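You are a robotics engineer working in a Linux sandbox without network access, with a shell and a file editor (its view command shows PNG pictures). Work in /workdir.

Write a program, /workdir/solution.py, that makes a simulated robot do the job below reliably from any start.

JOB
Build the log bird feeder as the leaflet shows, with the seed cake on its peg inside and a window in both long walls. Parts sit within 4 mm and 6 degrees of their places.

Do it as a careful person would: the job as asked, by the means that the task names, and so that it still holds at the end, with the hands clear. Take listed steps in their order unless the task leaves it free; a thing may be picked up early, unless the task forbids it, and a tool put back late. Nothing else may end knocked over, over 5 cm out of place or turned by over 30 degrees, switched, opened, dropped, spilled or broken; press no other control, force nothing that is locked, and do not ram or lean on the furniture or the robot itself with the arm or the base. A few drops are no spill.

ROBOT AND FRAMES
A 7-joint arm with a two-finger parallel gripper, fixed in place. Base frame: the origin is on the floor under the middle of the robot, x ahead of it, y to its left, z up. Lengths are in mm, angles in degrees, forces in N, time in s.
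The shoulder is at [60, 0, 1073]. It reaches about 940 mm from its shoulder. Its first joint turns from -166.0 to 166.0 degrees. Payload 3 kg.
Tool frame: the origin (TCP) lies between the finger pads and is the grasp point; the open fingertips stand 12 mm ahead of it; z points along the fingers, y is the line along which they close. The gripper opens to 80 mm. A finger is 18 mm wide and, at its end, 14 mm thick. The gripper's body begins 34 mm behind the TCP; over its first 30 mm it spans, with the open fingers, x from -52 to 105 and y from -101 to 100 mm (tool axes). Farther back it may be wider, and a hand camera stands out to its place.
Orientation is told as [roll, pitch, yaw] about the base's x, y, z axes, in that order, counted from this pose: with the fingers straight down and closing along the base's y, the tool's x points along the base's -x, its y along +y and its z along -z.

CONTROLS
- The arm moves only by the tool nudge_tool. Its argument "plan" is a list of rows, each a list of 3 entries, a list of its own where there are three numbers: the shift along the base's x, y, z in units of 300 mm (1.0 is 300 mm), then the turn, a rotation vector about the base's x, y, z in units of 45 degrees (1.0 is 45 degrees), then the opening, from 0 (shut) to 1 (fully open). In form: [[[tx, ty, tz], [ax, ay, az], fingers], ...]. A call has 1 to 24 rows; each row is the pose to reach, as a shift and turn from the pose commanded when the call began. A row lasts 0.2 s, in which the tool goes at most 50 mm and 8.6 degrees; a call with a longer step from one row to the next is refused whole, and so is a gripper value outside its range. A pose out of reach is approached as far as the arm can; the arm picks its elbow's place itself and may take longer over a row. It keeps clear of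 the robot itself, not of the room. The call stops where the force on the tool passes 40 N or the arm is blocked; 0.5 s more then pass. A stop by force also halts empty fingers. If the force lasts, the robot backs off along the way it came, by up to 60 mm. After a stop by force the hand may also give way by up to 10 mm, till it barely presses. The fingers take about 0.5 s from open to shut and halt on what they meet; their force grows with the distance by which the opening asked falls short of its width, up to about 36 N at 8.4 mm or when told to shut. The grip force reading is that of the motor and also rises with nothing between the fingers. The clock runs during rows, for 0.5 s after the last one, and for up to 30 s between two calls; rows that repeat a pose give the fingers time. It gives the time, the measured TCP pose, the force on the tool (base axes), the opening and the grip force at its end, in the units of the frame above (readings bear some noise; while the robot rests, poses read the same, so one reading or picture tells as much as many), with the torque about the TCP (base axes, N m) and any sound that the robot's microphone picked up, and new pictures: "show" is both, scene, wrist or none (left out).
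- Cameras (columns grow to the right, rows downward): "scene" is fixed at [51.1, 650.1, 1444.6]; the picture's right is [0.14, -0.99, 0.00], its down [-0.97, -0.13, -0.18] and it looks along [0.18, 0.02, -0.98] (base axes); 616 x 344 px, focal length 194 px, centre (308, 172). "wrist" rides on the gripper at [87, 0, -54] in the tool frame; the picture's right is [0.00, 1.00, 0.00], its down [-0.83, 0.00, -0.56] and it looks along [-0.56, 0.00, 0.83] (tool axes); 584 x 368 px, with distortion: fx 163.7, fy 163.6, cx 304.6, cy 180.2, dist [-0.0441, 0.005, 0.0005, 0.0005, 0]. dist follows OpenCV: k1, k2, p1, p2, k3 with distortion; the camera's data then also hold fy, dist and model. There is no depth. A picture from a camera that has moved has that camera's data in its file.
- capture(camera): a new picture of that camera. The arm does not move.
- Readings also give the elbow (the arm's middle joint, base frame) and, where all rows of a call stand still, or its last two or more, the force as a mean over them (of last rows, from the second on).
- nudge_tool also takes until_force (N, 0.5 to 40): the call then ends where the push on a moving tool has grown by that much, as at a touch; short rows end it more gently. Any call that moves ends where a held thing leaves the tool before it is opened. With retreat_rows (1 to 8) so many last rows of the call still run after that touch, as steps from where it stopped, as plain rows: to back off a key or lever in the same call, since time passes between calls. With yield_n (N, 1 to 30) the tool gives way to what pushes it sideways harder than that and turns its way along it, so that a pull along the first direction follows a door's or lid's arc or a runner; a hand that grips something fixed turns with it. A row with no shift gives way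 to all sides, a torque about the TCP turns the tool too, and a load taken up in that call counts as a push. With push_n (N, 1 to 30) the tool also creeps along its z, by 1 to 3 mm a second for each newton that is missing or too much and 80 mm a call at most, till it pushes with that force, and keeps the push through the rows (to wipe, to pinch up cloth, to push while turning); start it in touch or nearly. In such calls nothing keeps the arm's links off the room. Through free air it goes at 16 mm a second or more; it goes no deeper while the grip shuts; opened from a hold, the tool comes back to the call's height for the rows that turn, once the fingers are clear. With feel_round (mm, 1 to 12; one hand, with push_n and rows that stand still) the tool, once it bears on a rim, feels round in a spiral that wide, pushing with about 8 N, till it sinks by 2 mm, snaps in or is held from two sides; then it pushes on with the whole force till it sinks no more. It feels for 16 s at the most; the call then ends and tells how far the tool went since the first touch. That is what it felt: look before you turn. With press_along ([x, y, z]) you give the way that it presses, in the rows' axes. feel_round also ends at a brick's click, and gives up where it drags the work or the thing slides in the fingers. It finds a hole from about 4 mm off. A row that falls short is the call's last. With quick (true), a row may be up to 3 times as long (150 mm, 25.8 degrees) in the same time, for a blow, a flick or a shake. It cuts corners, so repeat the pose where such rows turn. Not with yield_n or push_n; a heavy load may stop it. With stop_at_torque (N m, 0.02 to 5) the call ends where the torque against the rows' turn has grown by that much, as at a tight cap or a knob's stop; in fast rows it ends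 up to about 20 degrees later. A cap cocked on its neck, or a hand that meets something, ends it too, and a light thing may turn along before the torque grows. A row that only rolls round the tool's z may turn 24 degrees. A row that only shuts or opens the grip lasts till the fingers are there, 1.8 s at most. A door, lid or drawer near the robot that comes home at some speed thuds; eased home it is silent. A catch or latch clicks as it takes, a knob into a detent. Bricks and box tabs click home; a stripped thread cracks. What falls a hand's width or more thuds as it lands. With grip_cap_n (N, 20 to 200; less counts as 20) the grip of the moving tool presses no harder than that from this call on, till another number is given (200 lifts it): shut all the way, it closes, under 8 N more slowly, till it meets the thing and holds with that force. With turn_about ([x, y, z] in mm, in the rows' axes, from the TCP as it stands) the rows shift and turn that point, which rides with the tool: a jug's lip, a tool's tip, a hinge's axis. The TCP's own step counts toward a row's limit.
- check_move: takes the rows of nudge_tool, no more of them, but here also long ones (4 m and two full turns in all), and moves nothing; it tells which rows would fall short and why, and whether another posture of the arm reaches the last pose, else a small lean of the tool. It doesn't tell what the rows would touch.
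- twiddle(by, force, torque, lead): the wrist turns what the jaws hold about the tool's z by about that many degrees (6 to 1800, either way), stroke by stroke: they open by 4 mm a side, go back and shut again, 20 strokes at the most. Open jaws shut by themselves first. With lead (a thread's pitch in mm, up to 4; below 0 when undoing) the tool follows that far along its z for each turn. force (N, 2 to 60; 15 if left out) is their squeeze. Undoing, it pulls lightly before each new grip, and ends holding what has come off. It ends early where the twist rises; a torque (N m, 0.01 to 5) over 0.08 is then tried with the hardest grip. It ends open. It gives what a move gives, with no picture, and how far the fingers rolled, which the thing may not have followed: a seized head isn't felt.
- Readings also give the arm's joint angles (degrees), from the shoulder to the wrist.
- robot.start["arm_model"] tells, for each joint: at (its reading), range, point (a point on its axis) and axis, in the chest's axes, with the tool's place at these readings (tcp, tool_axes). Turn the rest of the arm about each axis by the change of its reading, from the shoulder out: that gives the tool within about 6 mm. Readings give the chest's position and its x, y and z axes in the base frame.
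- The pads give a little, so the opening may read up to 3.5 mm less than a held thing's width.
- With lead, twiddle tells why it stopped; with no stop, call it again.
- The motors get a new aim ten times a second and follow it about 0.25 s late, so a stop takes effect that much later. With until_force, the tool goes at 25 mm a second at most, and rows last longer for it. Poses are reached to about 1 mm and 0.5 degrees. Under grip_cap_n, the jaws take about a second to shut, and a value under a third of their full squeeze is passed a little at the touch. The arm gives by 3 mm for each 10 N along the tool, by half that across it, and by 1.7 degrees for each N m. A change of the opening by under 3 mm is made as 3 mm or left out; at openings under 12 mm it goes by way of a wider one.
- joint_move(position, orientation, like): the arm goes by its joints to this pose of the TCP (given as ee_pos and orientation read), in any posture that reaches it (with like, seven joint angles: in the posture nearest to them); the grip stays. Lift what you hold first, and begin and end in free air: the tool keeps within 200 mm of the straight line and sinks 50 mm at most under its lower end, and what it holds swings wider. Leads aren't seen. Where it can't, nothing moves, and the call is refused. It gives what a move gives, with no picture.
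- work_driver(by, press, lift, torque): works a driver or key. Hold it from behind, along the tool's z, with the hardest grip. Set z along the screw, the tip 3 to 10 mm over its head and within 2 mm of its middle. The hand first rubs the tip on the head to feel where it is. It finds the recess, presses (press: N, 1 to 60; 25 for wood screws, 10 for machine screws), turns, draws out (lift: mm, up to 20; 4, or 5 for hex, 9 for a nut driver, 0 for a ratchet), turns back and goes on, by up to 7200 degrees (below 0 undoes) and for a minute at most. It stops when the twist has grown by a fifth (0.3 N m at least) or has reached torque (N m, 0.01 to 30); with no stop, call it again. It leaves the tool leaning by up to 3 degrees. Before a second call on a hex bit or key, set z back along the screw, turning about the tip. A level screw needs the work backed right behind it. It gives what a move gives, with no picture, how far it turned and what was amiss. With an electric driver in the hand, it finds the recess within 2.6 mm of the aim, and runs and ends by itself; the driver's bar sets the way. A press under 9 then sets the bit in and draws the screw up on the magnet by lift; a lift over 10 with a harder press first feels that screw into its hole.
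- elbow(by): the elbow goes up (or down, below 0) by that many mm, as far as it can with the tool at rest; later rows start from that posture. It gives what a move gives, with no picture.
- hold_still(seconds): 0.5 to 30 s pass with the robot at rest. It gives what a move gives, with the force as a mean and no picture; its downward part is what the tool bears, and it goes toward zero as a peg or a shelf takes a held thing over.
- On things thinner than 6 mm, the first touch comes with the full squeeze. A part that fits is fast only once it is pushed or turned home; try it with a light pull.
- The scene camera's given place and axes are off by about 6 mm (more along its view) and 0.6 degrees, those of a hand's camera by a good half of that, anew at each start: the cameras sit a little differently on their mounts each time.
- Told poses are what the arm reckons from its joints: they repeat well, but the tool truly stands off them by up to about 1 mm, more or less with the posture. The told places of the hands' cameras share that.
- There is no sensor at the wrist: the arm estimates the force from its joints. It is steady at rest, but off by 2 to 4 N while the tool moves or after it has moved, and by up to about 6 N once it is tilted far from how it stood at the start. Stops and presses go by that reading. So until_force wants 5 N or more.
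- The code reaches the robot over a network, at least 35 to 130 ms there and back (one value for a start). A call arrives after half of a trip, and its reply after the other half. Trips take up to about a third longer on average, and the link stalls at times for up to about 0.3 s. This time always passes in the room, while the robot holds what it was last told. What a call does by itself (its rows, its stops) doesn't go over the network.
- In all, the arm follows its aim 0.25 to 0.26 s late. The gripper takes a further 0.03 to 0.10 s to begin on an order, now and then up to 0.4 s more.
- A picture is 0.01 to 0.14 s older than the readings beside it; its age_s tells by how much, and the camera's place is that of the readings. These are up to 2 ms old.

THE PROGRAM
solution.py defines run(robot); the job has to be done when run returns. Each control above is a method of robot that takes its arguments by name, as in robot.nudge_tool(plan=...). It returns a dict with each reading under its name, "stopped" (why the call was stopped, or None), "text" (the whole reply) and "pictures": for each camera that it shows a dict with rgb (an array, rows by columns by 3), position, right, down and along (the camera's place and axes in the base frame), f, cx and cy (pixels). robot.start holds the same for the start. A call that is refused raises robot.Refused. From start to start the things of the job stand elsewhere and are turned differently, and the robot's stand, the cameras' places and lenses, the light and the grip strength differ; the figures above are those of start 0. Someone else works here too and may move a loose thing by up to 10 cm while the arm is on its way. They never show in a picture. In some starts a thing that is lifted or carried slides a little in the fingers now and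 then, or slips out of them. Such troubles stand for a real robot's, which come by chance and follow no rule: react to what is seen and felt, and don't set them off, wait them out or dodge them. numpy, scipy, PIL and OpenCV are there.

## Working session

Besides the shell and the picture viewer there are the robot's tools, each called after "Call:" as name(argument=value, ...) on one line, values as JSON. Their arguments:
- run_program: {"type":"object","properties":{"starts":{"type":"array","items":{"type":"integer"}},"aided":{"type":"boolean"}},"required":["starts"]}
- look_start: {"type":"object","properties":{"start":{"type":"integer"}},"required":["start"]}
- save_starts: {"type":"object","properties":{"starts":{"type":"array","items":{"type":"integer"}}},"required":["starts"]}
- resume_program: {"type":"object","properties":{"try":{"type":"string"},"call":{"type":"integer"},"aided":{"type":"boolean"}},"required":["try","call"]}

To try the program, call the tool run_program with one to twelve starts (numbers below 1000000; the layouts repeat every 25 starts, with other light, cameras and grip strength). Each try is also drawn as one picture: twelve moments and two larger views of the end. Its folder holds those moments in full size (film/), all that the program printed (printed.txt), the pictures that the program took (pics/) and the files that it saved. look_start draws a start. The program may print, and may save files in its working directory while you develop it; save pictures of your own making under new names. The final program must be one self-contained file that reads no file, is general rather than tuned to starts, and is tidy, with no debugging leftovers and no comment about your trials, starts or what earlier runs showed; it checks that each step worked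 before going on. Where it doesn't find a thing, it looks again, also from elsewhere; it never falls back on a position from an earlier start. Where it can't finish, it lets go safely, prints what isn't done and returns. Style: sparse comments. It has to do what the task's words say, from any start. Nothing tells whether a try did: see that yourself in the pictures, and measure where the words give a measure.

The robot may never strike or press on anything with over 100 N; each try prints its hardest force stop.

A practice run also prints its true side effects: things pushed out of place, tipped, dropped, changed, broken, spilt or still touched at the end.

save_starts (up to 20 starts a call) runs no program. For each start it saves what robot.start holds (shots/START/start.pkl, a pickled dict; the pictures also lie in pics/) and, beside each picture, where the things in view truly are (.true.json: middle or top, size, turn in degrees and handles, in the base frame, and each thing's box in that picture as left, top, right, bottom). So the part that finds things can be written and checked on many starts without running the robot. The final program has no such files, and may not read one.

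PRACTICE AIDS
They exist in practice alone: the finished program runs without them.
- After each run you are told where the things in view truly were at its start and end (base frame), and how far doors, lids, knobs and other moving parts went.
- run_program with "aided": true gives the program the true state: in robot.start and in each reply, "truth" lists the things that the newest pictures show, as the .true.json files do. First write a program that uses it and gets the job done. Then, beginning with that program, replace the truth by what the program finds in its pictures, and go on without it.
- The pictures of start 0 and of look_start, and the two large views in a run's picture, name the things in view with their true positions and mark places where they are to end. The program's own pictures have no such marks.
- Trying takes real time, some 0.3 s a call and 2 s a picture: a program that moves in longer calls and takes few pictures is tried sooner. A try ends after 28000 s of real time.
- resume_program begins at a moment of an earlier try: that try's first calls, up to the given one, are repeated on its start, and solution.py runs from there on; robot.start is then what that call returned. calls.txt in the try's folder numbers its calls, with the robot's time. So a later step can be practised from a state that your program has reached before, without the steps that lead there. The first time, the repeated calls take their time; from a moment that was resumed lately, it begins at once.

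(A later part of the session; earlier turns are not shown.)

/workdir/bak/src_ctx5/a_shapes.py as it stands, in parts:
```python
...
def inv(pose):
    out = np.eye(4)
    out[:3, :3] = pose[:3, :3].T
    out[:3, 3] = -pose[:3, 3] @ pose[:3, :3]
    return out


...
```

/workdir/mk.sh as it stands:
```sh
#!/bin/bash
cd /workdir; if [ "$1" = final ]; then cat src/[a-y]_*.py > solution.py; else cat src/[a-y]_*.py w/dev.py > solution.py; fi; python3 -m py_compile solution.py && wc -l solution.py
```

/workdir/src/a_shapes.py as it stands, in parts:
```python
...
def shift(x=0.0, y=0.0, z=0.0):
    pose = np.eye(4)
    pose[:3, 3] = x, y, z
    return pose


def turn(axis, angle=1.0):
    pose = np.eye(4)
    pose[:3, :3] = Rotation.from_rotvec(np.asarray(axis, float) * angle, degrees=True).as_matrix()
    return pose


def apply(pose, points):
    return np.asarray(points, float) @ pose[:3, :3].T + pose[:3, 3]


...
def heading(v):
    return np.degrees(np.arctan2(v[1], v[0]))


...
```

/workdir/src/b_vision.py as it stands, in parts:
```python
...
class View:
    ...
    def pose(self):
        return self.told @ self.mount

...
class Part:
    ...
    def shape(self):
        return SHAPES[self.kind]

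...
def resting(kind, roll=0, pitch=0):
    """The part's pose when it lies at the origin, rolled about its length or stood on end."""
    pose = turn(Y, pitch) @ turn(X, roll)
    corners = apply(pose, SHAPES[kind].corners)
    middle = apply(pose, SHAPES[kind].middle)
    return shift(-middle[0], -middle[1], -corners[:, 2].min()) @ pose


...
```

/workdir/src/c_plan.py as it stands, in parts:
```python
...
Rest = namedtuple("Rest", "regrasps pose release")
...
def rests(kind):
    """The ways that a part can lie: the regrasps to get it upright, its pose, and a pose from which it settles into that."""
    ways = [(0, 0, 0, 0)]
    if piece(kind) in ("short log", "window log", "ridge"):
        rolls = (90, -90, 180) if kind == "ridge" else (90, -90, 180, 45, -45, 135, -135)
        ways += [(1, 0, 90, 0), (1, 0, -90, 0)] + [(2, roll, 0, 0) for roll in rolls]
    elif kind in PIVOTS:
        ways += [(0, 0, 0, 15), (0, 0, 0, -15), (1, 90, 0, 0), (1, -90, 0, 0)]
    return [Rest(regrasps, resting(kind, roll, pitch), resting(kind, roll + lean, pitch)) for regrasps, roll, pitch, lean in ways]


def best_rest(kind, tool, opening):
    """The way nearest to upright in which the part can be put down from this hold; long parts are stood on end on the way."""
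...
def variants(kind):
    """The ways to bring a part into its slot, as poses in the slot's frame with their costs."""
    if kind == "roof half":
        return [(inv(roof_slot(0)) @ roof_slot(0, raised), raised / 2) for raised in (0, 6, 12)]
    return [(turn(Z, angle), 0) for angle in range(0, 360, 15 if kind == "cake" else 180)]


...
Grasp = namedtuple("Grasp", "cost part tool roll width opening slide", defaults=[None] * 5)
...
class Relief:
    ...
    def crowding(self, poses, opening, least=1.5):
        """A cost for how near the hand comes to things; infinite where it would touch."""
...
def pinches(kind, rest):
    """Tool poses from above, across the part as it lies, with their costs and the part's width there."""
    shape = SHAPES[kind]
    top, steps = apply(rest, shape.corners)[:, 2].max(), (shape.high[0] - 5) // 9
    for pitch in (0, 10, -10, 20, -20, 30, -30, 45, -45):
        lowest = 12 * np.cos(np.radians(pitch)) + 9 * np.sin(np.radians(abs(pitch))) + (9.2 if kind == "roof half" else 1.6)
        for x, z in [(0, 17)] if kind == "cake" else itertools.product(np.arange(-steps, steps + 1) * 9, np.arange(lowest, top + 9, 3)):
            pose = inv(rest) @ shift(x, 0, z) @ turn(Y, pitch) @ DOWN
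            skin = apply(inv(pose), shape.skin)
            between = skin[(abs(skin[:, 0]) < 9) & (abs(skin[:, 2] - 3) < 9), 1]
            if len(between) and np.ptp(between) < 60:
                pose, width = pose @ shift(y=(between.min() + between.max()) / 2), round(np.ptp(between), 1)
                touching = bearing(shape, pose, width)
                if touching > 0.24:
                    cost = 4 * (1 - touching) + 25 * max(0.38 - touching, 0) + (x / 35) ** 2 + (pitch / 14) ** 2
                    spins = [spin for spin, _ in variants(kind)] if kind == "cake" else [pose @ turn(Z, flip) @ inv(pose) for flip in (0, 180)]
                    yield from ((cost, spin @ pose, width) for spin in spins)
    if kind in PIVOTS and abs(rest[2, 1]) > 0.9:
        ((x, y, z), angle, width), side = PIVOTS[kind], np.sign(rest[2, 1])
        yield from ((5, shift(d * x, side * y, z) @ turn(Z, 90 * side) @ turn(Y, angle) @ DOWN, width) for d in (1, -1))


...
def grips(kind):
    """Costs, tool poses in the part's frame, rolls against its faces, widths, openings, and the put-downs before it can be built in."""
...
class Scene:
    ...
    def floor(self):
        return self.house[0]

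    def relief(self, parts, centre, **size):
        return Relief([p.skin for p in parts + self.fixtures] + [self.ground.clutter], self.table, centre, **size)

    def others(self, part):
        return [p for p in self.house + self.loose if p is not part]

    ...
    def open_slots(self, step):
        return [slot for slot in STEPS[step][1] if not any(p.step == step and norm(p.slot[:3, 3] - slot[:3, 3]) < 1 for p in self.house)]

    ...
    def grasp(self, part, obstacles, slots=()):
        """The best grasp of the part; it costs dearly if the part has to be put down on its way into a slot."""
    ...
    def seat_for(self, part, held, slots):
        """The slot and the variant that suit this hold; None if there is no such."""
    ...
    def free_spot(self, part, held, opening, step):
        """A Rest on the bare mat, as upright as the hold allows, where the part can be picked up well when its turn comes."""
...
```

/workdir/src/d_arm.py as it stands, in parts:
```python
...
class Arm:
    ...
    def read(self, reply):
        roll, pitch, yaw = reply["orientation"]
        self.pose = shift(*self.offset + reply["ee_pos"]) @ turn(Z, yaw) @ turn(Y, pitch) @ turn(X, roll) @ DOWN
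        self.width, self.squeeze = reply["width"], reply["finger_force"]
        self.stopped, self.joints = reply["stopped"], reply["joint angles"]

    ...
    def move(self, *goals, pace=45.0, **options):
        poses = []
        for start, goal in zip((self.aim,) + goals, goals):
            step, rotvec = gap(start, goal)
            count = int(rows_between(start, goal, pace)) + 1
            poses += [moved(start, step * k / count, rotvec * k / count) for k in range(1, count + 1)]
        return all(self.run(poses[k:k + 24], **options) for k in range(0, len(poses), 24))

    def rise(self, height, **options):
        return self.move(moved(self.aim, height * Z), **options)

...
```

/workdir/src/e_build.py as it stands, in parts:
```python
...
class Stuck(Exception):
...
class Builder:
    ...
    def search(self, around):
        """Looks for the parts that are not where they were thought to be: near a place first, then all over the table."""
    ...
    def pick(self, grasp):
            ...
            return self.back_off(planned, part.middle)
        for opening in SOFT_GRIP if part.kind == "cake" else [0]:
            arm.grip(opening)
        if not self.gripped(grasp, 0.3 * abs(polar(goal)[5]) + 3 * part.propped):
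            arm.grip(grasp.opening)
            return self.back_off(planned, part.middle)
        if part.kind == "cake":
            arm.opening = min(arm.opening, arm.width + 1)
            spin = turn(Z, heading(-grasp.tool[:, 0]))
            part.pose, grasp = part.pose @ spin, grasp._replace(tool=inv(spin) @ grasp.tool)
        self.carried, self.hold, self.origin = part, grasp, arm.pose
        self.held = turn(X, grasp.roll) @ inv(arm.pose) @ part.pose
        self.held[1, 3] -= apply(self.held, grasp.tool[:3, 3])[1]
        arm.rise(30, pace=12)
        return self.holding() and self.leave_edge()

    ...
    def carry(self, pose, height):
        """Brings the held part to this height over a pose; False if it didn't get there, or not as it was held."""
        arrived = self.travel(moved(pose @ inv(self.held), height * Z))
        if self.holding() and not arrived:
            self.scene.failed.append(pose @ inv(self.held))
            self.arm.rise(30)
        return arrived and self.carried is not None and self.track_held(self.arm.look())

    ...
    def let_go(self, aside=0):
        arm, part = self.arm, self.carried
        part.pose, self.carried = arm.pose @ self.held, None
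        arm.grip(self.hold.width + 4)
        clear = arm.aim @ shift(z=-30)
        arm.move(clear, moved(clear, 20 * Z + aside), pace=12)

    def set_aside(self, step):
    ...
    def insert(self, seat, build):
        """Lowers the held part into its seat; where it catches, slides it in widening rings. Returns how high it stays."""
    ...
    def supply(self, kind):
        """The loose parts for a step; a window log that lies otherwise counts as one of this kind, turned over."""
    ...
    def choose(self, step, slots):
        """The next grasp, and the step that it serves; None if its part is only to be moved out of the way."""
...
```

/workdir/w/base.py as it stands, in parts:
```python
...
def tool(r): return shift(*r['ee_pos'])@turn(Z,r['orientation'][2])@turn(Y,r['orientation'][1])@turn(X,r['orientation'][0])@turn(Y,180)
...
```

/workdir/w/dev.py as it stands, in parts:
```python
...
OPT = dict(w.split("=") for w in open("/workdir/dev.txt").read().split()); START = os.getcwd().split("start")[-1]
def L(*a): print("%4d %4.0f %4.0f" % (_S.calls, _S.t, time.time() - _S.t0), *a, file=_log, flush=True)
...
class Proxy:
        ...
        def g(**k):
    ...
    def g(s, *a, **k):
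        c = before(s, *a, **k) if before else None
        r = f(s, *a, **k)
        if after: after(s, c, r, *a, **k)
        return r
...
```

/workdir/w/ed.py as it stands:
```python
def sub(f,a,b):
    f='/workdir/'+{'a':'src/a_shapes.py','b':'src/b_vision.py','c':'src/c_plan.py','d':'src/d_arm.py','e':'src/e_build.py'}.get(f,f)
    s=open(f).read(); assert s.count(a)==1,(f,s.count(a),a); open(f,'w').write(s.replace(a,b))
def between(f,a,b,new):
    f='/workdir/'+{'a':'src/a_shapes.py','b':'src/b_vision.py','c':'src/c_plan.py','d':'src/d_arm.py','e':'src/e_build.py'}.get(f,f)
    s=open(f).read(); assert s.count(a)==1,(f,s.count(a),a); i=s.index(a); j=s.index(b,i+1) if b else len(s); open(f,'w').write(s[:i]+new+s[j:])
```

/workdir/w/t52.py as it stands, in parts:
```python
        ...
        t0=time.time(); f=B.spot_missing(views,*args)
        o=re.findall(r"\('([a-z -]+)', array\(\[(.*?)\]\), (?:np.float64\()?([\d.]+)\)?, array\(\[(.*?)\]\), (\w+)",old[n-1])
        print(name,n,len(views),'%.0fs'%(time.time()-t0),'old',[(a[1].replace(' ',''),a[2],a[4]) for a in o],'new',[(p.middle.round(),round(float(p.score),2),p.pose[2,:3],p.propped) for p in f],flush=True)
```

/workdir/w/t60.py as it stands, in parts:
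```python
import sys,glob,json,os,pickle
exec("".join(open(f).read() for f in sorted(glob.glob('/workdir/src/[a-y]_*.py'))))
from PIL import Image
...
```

Call:
run_program(starts=[575,576,577,578,579,580,581,582,583,584,585,586])

```text
start 575: the program ran to its end; ended at 105 s after 68 calls; force stops 0; side effects: none; picture: runs/063_start575/film.png
truly, at the start (base frame, mm): feeder floor middle [406.0, 503.0, 758.0], turned -131.0 degrees; seed cake middle [406.0, 289.0, 752.0], turned -23.0 degrees; short log middle [-73.0, 679.0, 752.0], turned -158.0 degrees; short log middle [3.0, 605.0, 752.0], turned -137.0 degrees; window log middle [73.0, 826.0, 752.0], turned 77.0 degrees; window log middle [143.0, 739.0, 752.0], turned 43.0 degrees; short log middle [58.0, 553.0, 752.0], turned 76.0 degrees; short log middle [217.0, 349.0, 752.0], turned -69.0 degrees; window log middle [175.0, 691.0, 752.0], turned 50.0 degrees; window log middle [222.0, 680.0, 752.0], turned 45.0 degrees; short log middle [126.0, 504.0, 752.0], turned 52.0 degrees; short log middle [146.0, 456.0, 752.0], turned 47.0 degrees; gable middle [253.0, 642.0, 764.0], turned -135.0 degrees; roof half middle [552.0, 381.0, 750.0], turned -38.0 degrees; gable middle [297.0, 624.0, 764.0], turned 46.0 degrees; roof half middle [725.0, 306.0, 750.0], turned -110.0 degrees
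truly, at the end (base frame, mm): feeder floor middle [406.0, 503.0, 758.0], turned -131.0 degrees; seed cake middle [418.0, 493.0, 768.0], turned 105.0 degrees; short log middle [-73.0, 679.0, 752.0], turned -158.0 degrees; short log middle [3.0, 605.0, 752.0], turned -137.0 degrees; window log middle [73.0, 826.0, 752.0], turned 77.0 degrees; window log middle [143.0, 739.0, 752.0], turned 43.0 degrees; short log middle [58.0, 553.0, 752.0], turned 76.0 degrees; short log middle [217.0, 349.0, 752.0], turned -69.0 degrees; window log middle [175.0, 691.0, 752.0], turned 50.0 degrees; window log middle [222.0, 680.0, 752.0], turned 45.0 degrees; short log middle [126.0, 504.0, 752.0], turned 52.0 degrees; short log middle [146.0, 456.0, 752.0], turned 47.0 degrees; gable middle [253.0, 642.0, 764.0], turned -135.0 degrees; roof half middle [552.0, 381.0, 750.0], turned -38.0 degrees; gable middle [297.0, 624.0, 764.0], turned 46.0 degrees; roof half middle [725.0, 306.0, 750.0], turned -110.0 degrees
The bird feeder is built.
real 128 s, 17 pictures

start 576: the program ran to its end; ended at 103 s after 68 calls; force stops 0; side effects: none; picture: runs/063_start576/film.png
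truly, at the start (base frame, mm): 
truly, at the end (base frame, mm): 
The bird feeder is built.
real 127 s, 16 pictures

start 577: the program ran to its end; ended at 111 s after 68 calls; force stops 0; side effects: none; picture: runs/063_start577/film.png
truly, at the start (base frame, mm): 
truly, at the end (base frame, mm): 
The bird feeder is built.
real 159 s, 17 pictures

start 578: the program ran to its end; ended at 100 s after 62 calls; force stops 0; side effects: none; picture: runs/063_start578/film.png
truly, at the start (base frame, mm): feeder floor middle [530.0, 122.0, 758.0], turned 90.0 degrees; seed cake middle [664.0, -88.0, 752.0], turned -11.0 degrees; short log middle [215.0, 404.0, 752.0], turned 51.0 degrees; short log middle [215.0, 333.0, 752.0], turned 48.0 degrees; window log middle [381.0, 658.0, 752.0], turned 68.0 degrees; window log middle [413.0, 543.0, 752.0], turned 62.0 degrees; short log middle [129.0, 424.0, 752.0], turned 30.0 degrees; short log middle [282.0, 268.0, 752.0], turned 18.0 degrees; window log middle [404.0, 429.0, 752.0], turned 51.0 degrees; window log middle [434.0, 397.0, 752.0], turned 45.0 degrees; short log middle [345.0, 215.0, 752.0], turned 48.0 degrees; short log middle [378.0, 195.0, 752.0], turned 45.0 degrees; gable middle [471.0, 384.0, 764.0], turned 43.0 degrees; roof half middle [748.0, 32.0, 750.0], turned -34.0 degrees; gable middle [671.0, 277.0, 764.0], turned -42.0 degrees; roof half middle [945.0, -9.0, 750.0], turned -50.0 degrees
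truly, at the end (base frame, mm): feeder floor middle [530.0, 122.0, 758.0], turned 90.0 degrees; seed cake middle [515.0, 122.0, 768.0], turned -45.0 degrees; short log middle [215.0, 404.0, 752.0], turned 51.0 degrees; short log middle [215.0, 333.0, 752.0], turned 48.0 degrees; window log middle [381.0, 658.0, 752.0], turned 68.0 degrees; window log middle [413.0, 543.0, 752.0], turned 62.0 degrees; short log middle [129.0, 424.0, 752.0], turned 30.0 degrees; short log middle [282.0, 268.0, 752.0], turned 18.0 degrees; window log middle [404.0, 429.0, 752.0], turned 51.0 degrees; window log middle [434.0, 397.0, 752.0], turned 45.0 degrees; short log middle [345.0, 215.0, 752.0], turned 48.0 degrees; short log middle [378.0, 195.0, 752.0], turned 45.0 degrees; gable middle [471.0, 384.0, 764.0], turned 43.0 degrees; roof half middle [748.0, 32.0, 750.0], turned -34.0 degrees; gable middle [671.0, 277.0, 764.0], turned -42.0 degrees; roof half middle [945.0, -9.0, 750.0], turned -50.0 degrees
The bird feeder is built.
real 125 s, 13 pictures

start 579: the program ran to its end; ended at 99 s after 64 calls; force stops 0; side effects: none; picture: runs/063_start579/film.png
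truly, at the start (base frame, mm): feeder floor middle [359.0, 496.0, 758.0], turned 100.0 degrees; seed cake middle [436.0, 322.0, 752.0], turned 129.0 degrees; short log middle [-99.0, 311.0, 752.0], turned -34.0 degrees; short log middle [-145.0, 571.0, 752.0], turned 47.0 degrees; window log middle [-2.0, 735.0, 752.0], turned -82.0 degrees; window log middle [-23.0, 501.0, 752.0], turned 97.0 degrees; short log middle [52.0, 351.0, 752.0], turned 83.0 degrees; short log middle [197.0, 337.0, 752.0], turned 104.0 degrees; window log middle [24.0, 543.0, 752.0], turned 90.0 degrees; window log middle [70.0, 549.0, 752.0], turned 96.0 degrees; short log middle [118.0, 339.0, 752.0], turned 101.0 degrees; short log middle [301.0, 297.0, 752.0], turned 139.0 degrees; gable middle [120.0, 526.0, 764.0], turned -85.0 degrees; roof half middle [545.0, 508.0, 750.0], turned 0.0 degrees; gable middle [202.0, 584.0, 764.0], turned 76.0 degrees; roof half middle [675.0, 584.0, 750.0], turned 176.0 degrees
truly, at the end (base frame, mm): feeder floor middle [359.0, 496.0, 758.0], turned 100.0 degrees; seed cake middle [345.0, 492.0, 768.0], turned -65.0 degrees; short log middle [-99.0, 311.0, 752.0], turned -34.0 degrees; short log middle [-145.0, 571.0, 752.0], turned 47.0 degrees; window log middle [-2.0, 735.0, 752.0], turned -82.0 degrees; window log middle [-23.0, 501.0, 752.0], turned 97.0 degrees; short log middle [52.0, 351.0, 752.0], turned 83.0 degrees; short log middle [197.0, 337.0, 752.0], turned 104.0 degrees; window log middle [24.0, 543.0, 752.0], turned 90.0 degrees; window log middle [70.0, 549.0, 752.0], turned 96.0 degrees; short log middle [118.0, 339.0, 752.0], turned 101.0 degrees; short log middle [301.0, 297.0, 752.0], turned 139.0 degrees; gable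 middle [120.0, 526.0, 764.0], turned -85.0 degrees; roof half middle [545.0, 508.0, 750.0], turned 0.0 degrees; gable middle [202.0, 584.0, 764.0], turned 76.0 degrees; roof half middle [675.0, 584.0, 750.0], turned 176.0 degrees
The bird feeder is built.
real 122 s, 13 pictures

start 580: the program ran to its end; ended at 112 s after 72 calls; force stops 0; side effects: none; picture: runs/063_start580/film.png
truly, at the start (base frame, mm): 
truly, at the end (base frame, mm): 
The bird feeder is built.
real 153 s, 19 pictures

start 581: the program ran to its end; ended at 191 s after 90 calls; force stops 0; side effects: bf cake on the floor; picture: runs/063_start581/film.png
truly, at the start (base frame, mm): 
truly, at the end (base frame, mm): 
Stopped: no cake was found. Not built in: 1 x cake.
real 272 s, 38 pictures

start 582: the program ran to its end; ended at 31 s after 19 calls; force stops 0; side effects: none; picture: runs/063_start582/film.png
truly, at the start (base frame, mm): 
truly, at the end (base frame, mm): 
Stopped: 'NoneType' object has no attribute 'release'. Not built in: 1 x cake.
real 35 s, 2 pictures

start 583: the program ran to its end; ended at 47 s after 34 calls; force stops 0; side effects: none; picture: runs/063_start583/film.png
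truly, at the start (base frame, mm): feeder floor middle [429.0, 286.0, 758.0], turned -43.0 degrees; seed cake middle [577.0, 243.0, 752.0], turned -45.0 degrees; short log middle [134.0, 589.0, 752.0], turned 46.0 degrees; short log middle [165.0, 548.0, 752.0], turned 40.0 degrees; window log middle [302.0, 738.0, 752.0], turned 73.0 degrees; window log middle [204.0, 813.0, 752.0], turned 56.0 degrees; short log middle [203.0, 522.0, 752.0], turned 45.0 degrees; short log middle [225.0, 482.0, 752.0], turned 41.0 degrees; window log middle [332.0, 635.0, 752.0], turned 45.0 degrees; window log middle [368.0, 603.0, 752.0], turned 45.0 degrees; short log middle [94.0, 660.0, 752.0], turned 69.0 degrees; short log middle [305.0, 432.0, 752.0], turned -85.0 degrees; gable middle [387.0, 570.0, 764.0], turned 45.0 degrees; roof half middle [710.0, 303.0, 750.0], turned -49.0 degrees; gable middle [529.0, 539.0, 764.0], turned 95.0 degrees; roof half middle [767.0, 115.0, 750.0], turned -5.0 degrees
truly, at the end (base frame, mm): feeder floor middle [429.0, 286.0, 758.0], turned -43.0 degrees; seed cake middle [561.0, 180.0, 752.0], turned -45.0 degrees; short log middle [134.0, 589.0, 752.0], turned 46.0 degrees; short log middle [165.0, 548.0, 752.0], turned 40.0 degrees; window log middle [302.0, 738.0, 752.0], turned 73.0 degrees; window log middle [204.0, 813.0, 752.0], turned 56.0 degrees; short log middle [203.0, 522.0, 752.0], turned 45.0 degrees; short log middle [225.0, 482.0, 752.0], turned 41.0 degrees; window log middle [332.0, 635.0, 752.0], turned 45.0 degrees; window log middle [368.0, 603.0, 752.0], turned 45.0 degrees; short log middle [94.0, 660.0, 752.0], turned 69.0 degrees; short log middle [305.0, 432.0, 752.0], turned -85.0 degrees; gable middle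 [387.0, 570.0, 764.0], turned 45.0 degrees; roof half middle [710.0, 303.0, 750.0], turned -49.0 degrees; gable middle [529.0, 539.0, 764.0], turned 95.0 degrees; roof half middle [767.0, 115.0, 750.0], turned -5.0 degrees
Stopped: 'NoneType' object has no attribute 'release'. Not built in: 1 x cake.
real 55 s, 7 pictures

start 584: the program ran to its end; ended at 109 s after 74 calls; force stops 0; side effects: none; picture: runs/063_start584/film.png
truly, at the start (base frame, mm): 
truly, at the end (base frame, mm): 
The bird feeder is built.
real 157 s, 24 pictures

start 585: the program ran to its end; ended at 102 s after 68 calls; force stops 0; side effects: none; picture: runs/063_start585/film.png
truly, at the start (base frame, mm): 
truly, at the end (base frame, mm): 
The bird feeder is built.
real 145 s, 17 pictures

start 586: the program ran to its end; ended at 92 s after 41 calls; force stops 0; side effects: none; picture: runs/063_start586/film.png
truly, at the start (base frame, mm): 
truly, at the end (base frame, mm): 
Stopped: the hand can't get at a cake. Not built in: 1 x cake.
real 138 s, 9 pictures
```

```bash
cd /workdir; for s in 575 576 577 578 579 580 581 583 584 585 586; do echo "## $s"; grep -E "####|SEARCH|ASIDE|there|pick|STOP|SOUND|insert|seat|FAILED|GONE|held" runs/063_start$s/log.txt | sed -n '/CASE/p;/RELEASED/,$p' | sed 's/; the commanded pose.*//; s/array//g; s/np.float64//g' | cut -c15-170 | head -22; done
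```

```text
## 575
 #### CASE (10, 0, 36)
 #### RELEASED
   SEARCH [('cake', 1)] [410.57 484.56 787.33]
   SEARCHED [('cake', ([414., 477., 778.]), 0.57, ([-0.15,  0.58,  0.8 ]), True)] missing []
 pick cake [414. 477. 778.] c24.7 at [ 0.  0. 17.] dir [ 0.13 -0.48 -0.87] close [-0.97 -0.26  0.  ] open 72
   there True cake 0.79 [-1.14  0.36  1.05  0.16  3.38 -0.05]
 STOP stopped in row 3: the held thing left the tool
   SET ASIDE
   held 0.37 [-0.  0.  0.  0. -0. -0.] w 46.8
   held 0.39 [-0.  0.  0.  0. -0. -0.] w 46.8
   there True cake 0.80 [-0.65  0.24 -0.   -0.   -0.    0.  ]
 pick cake [519. 224. 751.] c3.3 at [ 0.  0. 17.] dir [ 0.  0. -1.] close [0. 1. 0.] open 72
   there True cake 0.53 [-0.13  0.03 -0.   -0.    0.    0.  ]
 STOP stopped in row 3: the held thing left the tool
   held 0.18 [-0.08  0.48 -0.61  0.65  0.38 -0.  ] w 46.2
   held 0.16 [ 0.06 -0.37 -0.02 -0.32 -0.15  0.  ] w 46.2
   insert from [-0.13  0.1  23.16  0.14  0.04  0.01]
   inserted -0.9
     seat cake 0.48 [ 0.26 -0.03 -0.46  0.06  1.13 -0.  ] 1.2
   seated 0.48 [ 0.26 -0.03 -0.   -0.   -0.   -0.  ]
     seat cake 0.80 [ 0.19  0.73 -1.46 -0.33 -0.43 -0.01] 1.9
   seated 0.80 [ 0.19  0.73 -0.   -0.   -0.   -0.01]
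## 576
 #### CASE (18, 0, 36)
 #### RELEASED
   SEARCH [('cake', 1)] [631.6  -71.56 788.29]
   SEARCHED [('cake', ([634., -67., 778.]), 0.63, ([-0.04,  0.53,  0.85]), True)] missing []
 pick cake [634. -67. 778.] c3.6 at [ 0.  0. 17.] dir [-0.04  0.17 -0.98] close [0.97 0.26 0.  ] open 56
   there True cake 0.65 [ 0.87 -1.05 -1.17  0.13 -0.86 -0.  ]
 STOP stopped in row 3: the held thing left the tool
   SET ASIDE
   held 0.41 [ 0.  0.  0. -0. -0. -0.] w 46.4
   held 0.49 [ 0.  0.  0. -0. -0. -0.] w 46.4
   there True cake 0.59 [-1.44  1.   -0.   -0.    0.   -0.  ]
 pick cake [ 590. -387.  752.] c3.3 at [ 0.  0. 17.] dir [ 0.  0. -1.] close [0. 1. 0.] open 72
   there True cake 0.51 [-0.22 -0.15 -0.   -0.    0.    0.  ]
 STOP stopped in row 3: the held thing left the tool
   held 0.34 [-0.01  0.73 -0.08  0.5   0.35  0.  ] w 47.0
   held 0.31 [ 0.15 -0.16 -0.25 -0.51 -0.44  0.  ] w 47.0
   insert from [-0.48 -0.04 23.2  -0.21  0.01 -0.02]
   inserted -1.8
     seat cake 0.60 [ 0.64 -0.04 -0.96 -0.05  1.24  0.04] 1.9
   seated 0.60 [ 0.64 -0.04 -0.    0.   -0.    0.04]
     seat cake 0.82 [-0.14  1.2  -2.05 -0.55 -0.09  0.03] 2.7
   seated 0.82 [-0.14  1.2   0.    0.   -0.    0.03]
## 577
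 #### CASE (0, 14, 36)
 #### RELEASED
   SEARCH [('cake', 1)] [407.07 400.92 788.54]
   SEARCHED [('cake', ([406., 399., 782.]), 0.63, ([0.07, 0.69, 0.72]), True)] missing []
 pick cake [406. 399. 782.] c2.3 at [ 0.  0. 17.] dir [-0. -0. -1.] close [ 1. -0.  0.] open 72
   there True cake 0.72 [ 0.35 -3.41 -2.2  -0.56 -2.59 -0.  ]
 STOP stopped in row 3: the held thing left the tool
   SET ASIDE
   held 0.42 [-0.  0.  0.  0.  0. -0.] w 47.0
   held 0.37 [-0.  0.  0.  0.  0. -0.] w 47.0
   there True cake 0.60 [-3.11  0.22 -0.    0.    0.   -0.  ]
 pick cake [541. 154. 752.] c3.3 at [ 0.  0. 17.] dir [ 0.  0. -1.] close [0. 1. 0.] open 72
   there True cake 0.66 [ 0.06  0.2  -0.    0.    0.   -0.  ]
   held 0.50 [-0.17 -0.12 -0.26 -0.74  1.61 -0.  ] w 47.5
   held 0.49 [ 0.05  0.03  0.04 -0.5   0.35 -0.01] w 47.7
   insert from [ 0.89  0.69 23.26 -0.04  0.16 -0.13]
   inserted -1.6
 STOP stopped in row 1: the held thing left the tool
     seat cake 0.75 [ 1.11  0.45 -0.8  -0.52  0.13  0.05] 1.7
   seated 0.75 [ 1.11  0.45 -0.    0.    0.    0.05]
     seat cake 0.83 [-0.49  0.09 -0.81  0.27 -0.39 -0.03] 1.2
   seated 0.83 [-0.49  0.09  0.   -0.    0.   -0.03]
## 578
 #### CASE (0, 52, 30)
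 #### RELEASED
   SEARCH [('cake', 1)] [462.36 121.02 781.29]
   SEARCHED [('cake', ([418., 130., 755.]), 0.87, ([0.02, 0.39, 0.92]), True)] missing []
 pick cake [418. 130. 755.] c6.7 at [ 0.  0. 17.] dir [-0.   -0.17 -0.98] close [-1.  0.  0.] open 72
   there True cake 0.75 [ 0.17  1.76  3.08 -2.26  0.84  0.  ]
   SET ASIDE
   held 0.51 [ 0.  0.  0. -0. -0. -0.] w 47.3
   held 0.47 [ 0.  0.  0. -0. -0. -0.] w 47.3
   there True cake 0.42 [-0.73  0.46 -0.   -0.   -0.   -0.  ]
 pick cake [579. 392. 752.] c3.3 at [ 0.  0. 17.] dir [ 0.  0. -1.] close [0. 1. 0.] open 72
   there True cake 0.47 [-0.12  0.08 -0.    0.    0.    0.  ]
   held 0.43 [ 0.25 -0.4   0.05 -0.64 -1.2   0.01] w 47.3
   held 0.48 [-0.43  0.63 -1.86  0.04  2.2   0.04] w 47.3
   insert from [-0.43 -0.19 23.   -0.   -0.11 -0.08]
 STOP stopped in row 13: the held thing left the tool
   inserted -0.5
     seat cake 0.76 [ 1.08  0.38 -1.09  0.47  0.98  0.01] 2.2
   seated 0.76 [ 1.08  0.38 -0.    0.    0.    0.01]
     seat cake 0.87 [-0.02 -0.45 -1.5   0.51 -0.15  0.03] 1.9
   seated 0.87 [-0.02 -0.45  0.    0.    0.    0.03]
## 579
 #### CASE (-93, -60, 18)
 #### RELEASED
   SEARCH [('cake', 1)] [418.74 411.76 769.85]
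   SEARCHED [('cake', ([439., 401., 765.]), 0.73, ([-0.08,  0.22,  0.97]), True)] missing []
 pick cake [439. 401. 765.] c3.3 at [ 0.  0. 17.] dir [-0. -0. -1.] close [ 0.97 -0.26  0.  ] open 72
   there True cake 0.30 [-1.94 -3.88 -3.67 -0.68  1.77  0.04]
 STOP stopped in row 3: the held thing left the tool
 STOP stopped in row 1: the held thing left the tool
   SET ASIDE
   held 0.13 [ 0. -0.  0.  0.  0. -0.] w 47.2
   held 0.17 [ 0. -0.  0.  0.  0. -0.] w 47.2
   there True cake 0.30 [-1.5 -0.7 -0.   0.   0.   0. ]
 pick cake [653. 403. 751.] c3.3 at [ 0.  0. 17.] dir [ 0.  0. -1.] close [0. 1. 0.] open 72
   there True cake 0.35 [ 0.12  0.13 -0.   -0.    0.    0.  ]
   held 0.26 [ 0.16  0.26 -3.93  0.6  -0.93 -0.02] w 48.3
   held 0.32 [-0.09 -0.02 -0.17 -0.01  0.46 -0.01] w 48.3
   insert from [ 0.43  0.64 23.47  0.09  0.13  0.03]
   inserted 0.1
     seat cake 0.66 [ 0.81  0.61 -1.23  0.02  0.74 -0.01] 2.0
   seated 0.66 [ 0.81  0.61 -0.   -0.   -0.   -0.01]
     seat cake 0.77 [-0.6   0.1  -0.91  0.37  0.44 -0.01] 1.3
   seated 0.77 [-0.6   0.1   0.   -0.   -0.   -0.01]
## 580
 #### CASE (-25, -82, 29)
 #### RELEASED
   SEARCH [('cake', 1)] [422.13 422.78 781.19]
   SEARCHED [('cake', ([421., 424., 775.]), 0.71, ([0.04, 0.35, 0.93]), True)] missing []
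 pick cake [421. 424. 775.] c6.6 at [ 0.  0. 17.] dir [ 0.04 -0.17 -0.98] close [0.97 0.26 0.  ] open 72
   there True cake 0.62 [ 0.62 -1.   -0.26 -0.86  0.12  0.  ]
   there True short log 0.63 [ 0.26  1.22  0.    0.   -0.   -0.11]
 STOP stopped in row 1: the held thing left the tool
   SET ASIDE
   held 0.53 [-0. -0.  0.  0. -0. -0.] w 47.2
   held 0.57 [-0. -0.  0.  0. -0. -0.] w 47.5
   there True cake 0.48 [ 0.19 -0.75 -0.    0.    0.   -0.  ]
 pick cake [593. 248. 752.] c3.3 at [ 0.  0. 17.] dir [ 0.  0. -1.] close [0. 1. 0.] open 72
   there True cake 0.52 [ 0.46 -0.03 -0.    0.    0.   -0.  ]
 STOP stopped in row 3: the held thing left the tool
   held 0.31 [-0.01 -0.45 -1.29  0.88  0.02 -0.  ] w 47.3
   held 0.31 [-0.03 -0.09 -0.83 -0.07  0.08 -0.  ] w 47.3
   insert from [-0.45  0.01 22.43 -0.09 -0.1  -0.1 ]
   inserted -0.8
     seat cake 0.61 [ 0.96  0.38 -0.84  0.12  1.14 -0.  ] 2.0
   seated 0.61 [ 0.96  0.38 -0.   -0.   -0.   -0.  ]
     seat cake 0.72 [ 0.09  0.14 -0.29  0.24 -0.27 -0.03] 0.5
## 581
 #### CASE (3, 0, 80)
 #### RELEASED
   SEARCH [('cake', 1)] [326.   312.78 831.79]
   SEARCHED [] missing [('cake', 1)]
   SEARCH [('cake', 1)] [317.   325.14 757.7 ]
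   there True short log 0.74 [-1.97 -0.76 -0.   -0.    0.    0.23]
   SEARCHED [] missing [('cake', 1)]
## 583
 #### CASE rim
## 584
 #### CASE (0, 5, 60)
 #### RELEASED
   SEARCH [('cake', 1)] [508.86 458.8  812.26]
   SEARCHED [('cake', ([522., 455., 780.]), 0.69, ([-0.11,  0.6 ,  0.79]), True)] missing []
 pick cake [522. 455. 780.] c3.5 at [ 0.  0. 17.] dir [ 0.    0.17 -0.98] close [ 1. -0.  0.] open 72
   there True cake 0.76 [ 0.16 -2.72 -2.91 -0.75 -0.39  0.  ]
   SET ASIDE
   held 0.48 [-0. -0.  0.  0.  0. -0.] w 47.3
   held 0.38 [-0. -0.  0.  0.  0. -0.] w 47.3
   there True cake 0.69 [-2.65  0.44 -0.    0.    0.    0.  ]
 pick cake [734. 286. 752.] c3.3 at [ 0.  0. 17.] dir [ 0.  0. -1.] close [0. 1. 0.] open 72
   there True cake 0.59 [-0.54 -0.69 -0.    0.    0.    0.  ]
 STOP stopped in row 3: the held thing left the tool
   held 0.32 [-0.15 -0.25  0.07 -0.64  1.08  0.01] w 47.6
   held 0.35 [ 0.1   0.41 -0.27  0.73 -0.15  0.01] w 47.3
   insert from [ 0.32 -0.21 22.91 -0.11  0.03 -0.1 ]
   inserted -1.2
     seat cake 0.63 [ 0.37 -0.46 -0.54  0.19  1.33 -0.05] 1.5
   seated 0.63 [ 0.37 -0.46 -0.   -0.   -0.   -0.05]
     seat cake 0.80 [ 0.22  0.36 -1.59 -0.53 -0.7  -0.03] 2.1
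   seated 0.80 [ 0.22  0.36 -0.   -0.   -0.   -0.03]
## 585
 #### CASE (60, 36, 30)
 #### RELEASED
   SEARCH [('cake', 1)] [546.01 387.21 782.62]
   SEARCHED [('cake', ([539., 382., 775.]), 0.74, ([0.1 , 0.32, 0.94]), True)] missing []
 pick cake [539. 382. 775.] c6.3 at [ 0.  0. 17.] dir [ 0.  0. -1.] close [-0.87  0.5   0.  ] open 72
   there True cake 0.66 [-0.17  0.59  0.17  0.16 -1.19  0.01]
 STOP stopped in row 3: the held thing left the tool
   SET ASIDE
   held 0.36 [ 0. -0.  0.  0.  0. -0.] w 47.2
   held 0.42 [ 0. -0.  0.  0.  0. -0.] w 47.2
   there True cake 0.52 [-0.35  0.56 -0.   -0.    0.   -0.  ]
 pick cake [579.  80. 752.] c3.3 at [ 0.  0. 17.] dir [ 0.  0. -1.] close [0. 1. 0.] open 72
   there True cake 0.49 [-0.28  0.12 -0.   -0.   -0.   -0.  ]
 STOP stopped in row 3: the held thing left the tool
   held 0.38 [-0.14  0.92 -0.09  2.35  0.83 -0.  ] w 46.6
   held 0.34 [ 0.01 -1.   -0.05 -1.02  0.24 -0.02] w 46.6
   insert from [ 0.06 -0.12 22.54 -0.28  0.17  0.21]
   inserted -1.3
     seat cake 0.54 [ 0.32  0.25 -0.3  -0.18  0.32  0.02] 0.7
   seated 0.54 [ 0.32  0.25 -0.    0.    0.    0.02]
     seat cake 0.78 [ 0.09 -0.16 -1.45  0.4   0.39  0.  ] 1.7
   seated 0.78 [ 0.09 -0.16  0.    0.    0.    0.  ]
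## 586
 #### CASE (-12, -10, 90)
 #### RELEASED
   SEARCH [('cake', 1)] [489.36 391.99 841.91]
   SEARCHED [('cake', ([614., 496., 766.]), 0.73, ([-0.  ,  1.  , -0.03]), True)] missing []
   there True cake 0.68 [-0.22 -1.23 -0.32 -0.47 -0.47 -0.01]
   there False cake 0.68 [ 0.  0.  0. -0.  0. -0.]
   SEARCH [('cake', 1)] [604.2  509.4  764.43]
   SEARCHED [('cake', ([596., 523., 762.]), 0.69, ([-0.  ,  1.  ,  0.06]), True)] missing []
   there True cake 0.67 [ 0.76  0.83 -0.66  0.84 -0.3   0.  ]
   there True cake 0.37 [-1.39 -1.64 -1.83 -0.07 -9.26  0.04]
```

```bash
cd /workdir; grep -n -A8 "^def cone" src/a_shapes.py; python3 - <<'EOF'
import sys; sys.path.insert(0,'w')
from ed import *
sub('c','''        ways += [(0, 0, 0, 15), (0, 0, 0, -15), (1, 90, 0, 0), (1, -90, 0, 0)]
''','''        ways += [(0, 0, 0, 15), (0, 0, 0, -15), (1, 90, 0, 0), (1, -90, 0, 0)]
    elif kind == "cake":
        ways += [(0, 0, 0, d * lean) for lean in (20, 35, 45) for d in (1, -1)] + [(1, 90, 0, 0)]
''')
sub('c','''    top, steps = apply(rest, shape.corners)[:, 2].max(), (shape.high[0] - 5) // 9
''','''    top, steps = apply(rest, shape.corners)[:, 2].max(), (shape.high[0] - 5) // 9
    disc, rest = kind == "cake" and rest[2, 2] > 0.9, turn(Z, 90) @ rest if kind == "cake" else rest
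''')
sub('c','''        for x, z in [(0, 17)] if kind == "cake" else itertools.product(np.arange(-steps, steps + 1) * 9, np.arange(lowest, top + 9, 3)):
''','''        spots = itertools.product(np.arange(-steps, steps + 1) * 9, np.arange(lowest, top + 9, 3))
        for x, z in [(0, top / 2 + 5.25)] if kind == "cake" else spots:
''')
sub('c','''[spin for spin, _ in variants(kind)] if kind == "cake" else''','''[spin for spin, _ in variants(kind)] if disc else''')
sub('e','''spin = turn(Z, heading(-grasp.tool[:, 0]))''','''spin = turn(Z, heading(grasp.tool[:, 1]))''')
EOF
```

```text
77:def cone(x, y, zs, radius, top=None, sides=18, squash=1.0):
78-    lean, scale = 0 if top is None else (radius - top) / (zs[1] - zs[0]), np.array([1, squash, 1])
79-    ring = [np.array([np.cos(a), np.sin(a), 0]) for a in np.arange(sides) * 2 * np.pi / sides]
80-    return [[0, 0, -1, -zs[0]], [0, 0, 1, zs[1]]] + [plane(d / scale + lean * Z, d * scale * radius + (x, y, zs[0])) for d in ring]
81-
82-
83-def log_solids(length, notch, window=0, y=0.0, z=12.0, sides=(1, -1)):
84-    """An octagonal log with its axis at (y, z); `window` is the side that is cut out, 1 for the top."""
85-    half, ys = length / 2, (y - 9, y + 9)
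```

```bash
cd /workdir; python3 - <<'EOF'
import sys; sys.path.insert(0,'w')
from ed import *
sub('a','np.array([1, squash, 1])','np.array([squash, 1, 1])')
sub('c','''    disc, rest = kind == "cake" and rest[2, 2] > 0.9, turn(Z, 90) @ rest if kind == "cake" else rest
''','''    if kind == "cake":
        rest = turn(Z, 90) @ rest  # on its rim, too, it is taken across its width
''')
sub('c','''                    spins = [spin for spin, _ in variants(kind)] if disc else [pose @ turn(Z, flip) @ inv(pose) for flip in (0, 180)]
''','''                    flips = [pose @ turn(Z, flip) @ inv(pose) for flip in (0, 180)]
                    spins = [spin for spin, _ in variants(kind)] if kind == "cake" and rest[2, 2] > 0.9 else flips
''')
EOF
grep -n "squash" src/*.py | cut -c1-150
cat > w/t65.py <<'EOF'
exec(open('/workdir/w/t60.py').read().split("if __name__")[0])
import time
t=time.time(); c,P,r,w,o,d=grips('cake'); print(len(c),time.time()-t)
import collections
for k,n in sorted(collections.Counter((round(float(np.degrees(np.arccos(-p[2,2])))),int(round(p[2,0]*10)),int(dd),round(float(p[2,3])),float(ww),int(oo)) for p,dd,rr,ww,oo in zip(P,d,r,w,o) if rr==0).items()): print(k,n)
for p,dd,cc in zip(P,d,c):
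    if abs(p[2,2])<0.55 and dd==1:
        b=best_rest('cake',p,54); print(p[:3,2],p[:3,1],round(cc,1),b.release[2,:4])
EOF
python3 w/t65.py
```

```text
src/a_shapes.py:77:def cone(x, y, zs, radius, top=None, sides=18, squash=1.0):
src/a_shapes.py:78:    lean, scale = 0 if top is None else (radius - top) / (zs[1] - zs[0]), np.array([squash, 1, 1])
src/a_shapes.py:216:    "pinched cake": Shape((SEED, [cone(0, 0, (0.3, 23.5), 24.8, sides=30, squash=0.955)]), rings=[(z * Z, 5.1) for z in (0, 23.5)]
184 0.13942670822143555/workdir/w/t65.py:5: RuntimeWarning: invalid value encountered in arccos
  for k,n in sorted(collections.Counter((round(float(np.degrees(np.arccos(-p[2,2])))),int(round(p[2,0]*10)),int(dd),round(float(p[2,3])),float(ww),int(oo)) for p,dd,rr,ww,oo in zip(P,d,r,w,o) if rr==0).items()): print(k,n)
Traceback (most recent call last):
  File "/workdir/w/t65.py", line 5, in <module>
    for k,n in sorted(collections.Counter((round(float(np.degrees(np.arccos(-p[2,2])))),int(round(p[2,0]*10)),int(dd),round(float(p[2,3])),float(ww),int(oo)) for p,dd,rr,ww,oo in zip(P,d,r,w,o) if rr==0).items()): print(k,n)
                      ~~~~~~~~~~~~~~~~~~~^^^^^^^^^^^^^^^^^^^^^^^^^^^^^^^^^^^^^^^^^^^^^^^^^^^^^^^^^^^^^^^^^^^^^^^^^^^^^^^^^^^^^^^^^^^^^^^^^^^^^^^^^^^^^^^^^^^^^^^^^^^^^^^^^^^^^^^^^^^^^^^^^^^^^^^^^^^^^^^^^^
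  File "/workdir/w/t65.py", line 5, in <genexpr>
    for k,n in sorted(collections.Counter((round(float(np.degrees(np.arccos(-p[2,2])))),int(round(p[2,0]*10)),int(dd),round(float(p[2,3])),float(ww),int(oo)) for p,dd,rr,ww,oo in zip(P,d,r,w,o) if rr==0).items()): print(k,n)
                                           ~~~~~^^^^^^^^^^^^^^^^^^^^^^^^^^^^^^^^^^^^^^^
ValueError: cannot convert float NaN to integer
```

```bash
cd /workdir; sed -i 's/np.arccos(-p\[2,2\])/np.arccos(np.clip(-p[2,2],-1,1))/; s/int(round(p\[2,0\]\*10))/int(np.sign(round(p[2,0],2)))/' w/t65.py; python3 w/t65.py; echo OLD; sed "s#/workdir/src/#/workdir/bak/src_ctx14a/#" w/t60.py > /tmp/t60old.py; sed 's#/workdir/w/t60.py#/tmp/t60old.py#' w/t65.py > /tmp/t65old.py; python3 /tmp/t65old.py
```

```text
184 0.1428384780883789
(0, 0, 0, 17, 49.6, 56) 24
(10, -1, 0, 17, 49.6, 56) 24
(10, 1, 0, 17, 49.6, 56) 24
(20, -1, 0, 17, 49.6, 56) 24
(20, 1, 0, 17, 49.6, 56) 24
(30, 1, 1, 17, 49.6, 56) 24
(45, -1, 1, 12, 49.6, 56) 1
(45, 1, 1, 17, 49.6, 56) 24
(60, -1, 1, 12, 49.6, 56) 1
(60, 1, 1, 12, 49.6, 56) 1
(70, -1, 1, 12, 49.6, 56) 1
(70, 1, 1, 12, 49.6, 56) 1
(80, -1, 1, 12, 49.6, 56) 1
(80, 1, 1, 12, 49.6, 56) 1
(90, -1, 2, 12, 49.6, 56) 1
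(90, 1, 1, 12, 49.6, 56) 1
(100, -1, 2, 12, 49.6, 56) 1
(100, 1, 1, 12, 49.6, 56) 1
(110, -1, 2, 12, 49.6, 56) 1
(110, 1, 2, 12, 49.6, 56) 1
(120, -1, 2, 12, 49.6, 56) 1
(120, 1, 2, 12, 49.6, 56) 1
(135, 1, 2, 12, 49.6, 56) 1
[ 0. -1. -0.] [-1. -0.  0.] 0.7 [ 0.    0.57  0.82 14.3 ]
[-0.   -0.98 -0.17] [ 1.  0. -0.] 1.4 [ 0.    0.71  0.71 21.11]
[-0.   -0.98 -0.17] [-1. -0.  0.] 1.4 [ 0.    0.57  0.82 14.3 ]
[ 0.   -0.98  0.17] [-1.  0.  0.] 1.4 [ 0.    0.71  0.71 17.64]
[-0.   -0.94 -0.34] [ 1.  0. -0.] 2.8 [ 0.    0.71  0.71 17.64]
[-0.   -0.94 -0.34] [-1. -0.  0.] 2.8 [0.   0.34 0.94 8.53]
[-0.   -0.87 -0.5 ] [ 1.  0. -0.] 5.5 [ 0.    0.57  0.82 14.3 ]
[-0.   -0.87 -0.5 ] [-1. -0.  0.] 6.2 [0.   0.34 0.94 8.53]
OLD
168 0.10776090621948242
(0, 0, 0, 17, 49.9, 56) 24
(10, -1, 0, 17, 49.9, 56) 24
(10, 1, 0, 17, 49.9, 56) 24
(20, -1, 0, 17, 49.9, 56) 24
(20, 1, 0, 17, 49.9, 56) 24
(30, 1, 1, 17, 49.9, 56) 24
(45, 1, 1, 17, 49.9, 56) 24
```

```bash
cd /workdir; cat > w/exp_cake.py <<'EOF'
_build0 = Builder.build
def _take(b, steep=False):
    scene = b.scene
    for _ in range(12):
        if not b.supply("cake"): b.search(scene.floor.middle)
        if not b.supply("cake"): raise Stuck("cake lost")
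        cake = b.supply("cake")[0]
        if cake.propped or not steep: g = b.choose(0, scene.open_slots(0))[0]
        else:
            costs, poses, rolls, widths, openings, detours = grips("cake")
            ok = np.nonzero((rolls == 0) & (abs(poses[:, 2, 2] + 0.707) < 0.01) & (poses[:, 2, 3] > 15))[0]
            k = ok[scene.relief(scene.others(cake), cake.middle).crowding(cake.pose @ poses[ok], 66).argmin()]; g = Grasp(0, cake, poses[k], 0, widths[k], 66)
        if (b.pick if g.slide is None else b.push)(g):
            if g.part is cake and not cake.propped and (steep or scene.seat_for(cake, b.held, scene.open_slots(0))): return
            b.set_aside(0)
    raise Stuck("not taken")
def _drop(b):
    part = b.carried; b.let_go(); b.scene.loose.remove(part); b.arm.rise(40); b.search(part.middle)
    L("#### LANDED", [(apply(inv(b.scene.floor.pose), p.middle).round(), round(float(np.degrees(np.arccos(min(abs(p.pose[2, 2]), 1)))))) for p in b.supply("cake")])
def _build(b):
    global best_rest
    arm, scene, rng = b.arm, b.scene, np.random.default_rng(int(START))
    if OPT.get("rim") == "1":
        _take(b, True); keep = best_rest
        s = [s for s in (1, -1) if (resting("cake", 75 * s) @ inv(b.held))[2, 2] < 0][0]
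        best_rest = lambda *a: Rest(1, resting("cake", 90), resting("cake", 75) if s > 0 else turn(Z, 180) @ resting("cake", -75))
        spot = scene.free_spot(b.carried, b.held, 54, 0); best_rest = keep
        L("#### RIM", spot and spot.pose[:3, 3])
        if spot and b.carry(spot.release, 38): arm.move(spot.release @ inv(b.held), pace=3); _drop(b)
    for k in range(int(OPT["drops"])):
        _take(b)
        slot, variant = scene.seat_for(b.carried, b.held, scene.open_slots(0))
        case = turn(Z, rng.uniform(0, 360))[:3, 0] * rng.uniform(0, 60) + (55, 73)[int(START) % 2] * Z
        goal = scene.floor.pose @ shift(*case) @ variant
        if b.carry(goal, 20): L("#### DROP", case.round()); arm.move(goal @ inv(b.held), pace=10); _drop(b)
    _build0(b)
Builder.build = _build
EOF
echo "skip=060 until=0 exp=exp_cake.py rim=1 drops=4" > dev.txt; ./mk.sh
```

```text
2067 solution.py
```

Call:
run_program(starts=[576,577,580,581,582,584,585,586])

```text
start 576: the program ran to its end; ended at 214 s after 113 calls; force stops 0; side effects: none; picture: runs/064_start576/film.png
truly, at the start (base frame, mm): 
truly, at the end (base frame, mm): 
Stopped: not taken. Not built in: 1 x cake.
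real 190 s, 25 pictures

start 577: the program ran to its end; ended at 280 s after 129 calls; force stops 0; side effects: none; picture: runs/064_start577/film.png
truly, at the start (base frame, mm): 
truly, at the end (base frame, mm): 
solution.py:2026: UserWarning: Gimbal lock detected. Setting third angle to zero since it is not possible to uniquely determine all angles.
  c = before(s, *a, **k) if before else None
Stopped: cake lost. Not built in: 1 x cake.
real 421 s, 47 pictures

start 580: the program ran to its end; ended at 316 s after 167 calls; force stops 0; side effects: none; picture: runs/064_start580/film.png
truly, at the start (base frame, mm): 
truly, at the end (base frame, mm): 
solution.py:2026: UserWarning: Gimbal lock detected. Setting third angle to zero since it is not possible to uniquely determine all angles.
  c = before(s, *a, **k) if before else None
Stopped: cake lost. Not built in: 1 x cake.
real 449 s, 62 pictures

start 581: the program ran to its end; ended at 92 s after 47 calls; force stops 0; side effects: none; picture: runs/064_start581/film.png
truly, at the start (base frame, mm): 
truly, at the end (base frame, mm): 
Stopped: the hand can't get at a cake. Not built in: 1 x cake.
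real 107 s, 11 pictures

start 582: the program ran to its end; ended at 381 s after 203 calls; force stops 0; side effects: none; picture: runs/064_start582/film.png
truly, at the start (base frame, mm): 
truly, at the end (base frame, mm): 
solution.py:2026: UserWarning: Gimbal lock detected. Setting third angle to zero since it is not possible to uniquely determine all angles.
  c = before(s, *a, **k) if before else None
Stopped: cake lost. Not built in: 1 x cake.
real 546 s, 68 pictures

start 584: the program ran to its end; ended at 269 s after 124 calls; force stops 0; side effects: none; picture: runs/064_start584/film.png
truly, at the start (base frame, mm): 
truly, at the end (base frame, mm): 
solution.py:2026: UserWarning: Gimbal lock detected. Setting third angle to zero since it is not possible to uniquely determine all angles.
  c = before(s, *a, **k) if before else None
Stopped: cake lost. Not built in: 1 x cake.
real 405 s, 47 pictures

start 585: the program ran to its end; ended at 273 s after 137 calls; force stops 0; side effects: none; picture: runs/064_start585/film.png
truly, at the start (base frame, mm): 
truly, at the end (base frame, mm): 
solution.py:2026: UserWarning: Gimbal lock detected. Setting third angle to zero since it is not possible to uniquely determine all angles.
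  c = before(s, *a, **k) if before else None
Stopped: cake lost. Not built in: 1 x cake.
real 394 s, 48 pictures

start 586: the program ran to its end; ended at 320 s after 160 calls; force stops 0; side effects: none; picture: runs/064_start586/film.png
truly, at the start (base frame, mm): 
truly, at the end (base frame, mm): 
solution.py:2026: UserWarning: Gimbal lock detected. Setting third angle to zero since it is not possible to uniquely determine all angles.
  c = before(s, *a, **k) if before else None
Stopped: cake lost. Not built in: 1 x cake.
real 475 s, 55 pictures
```

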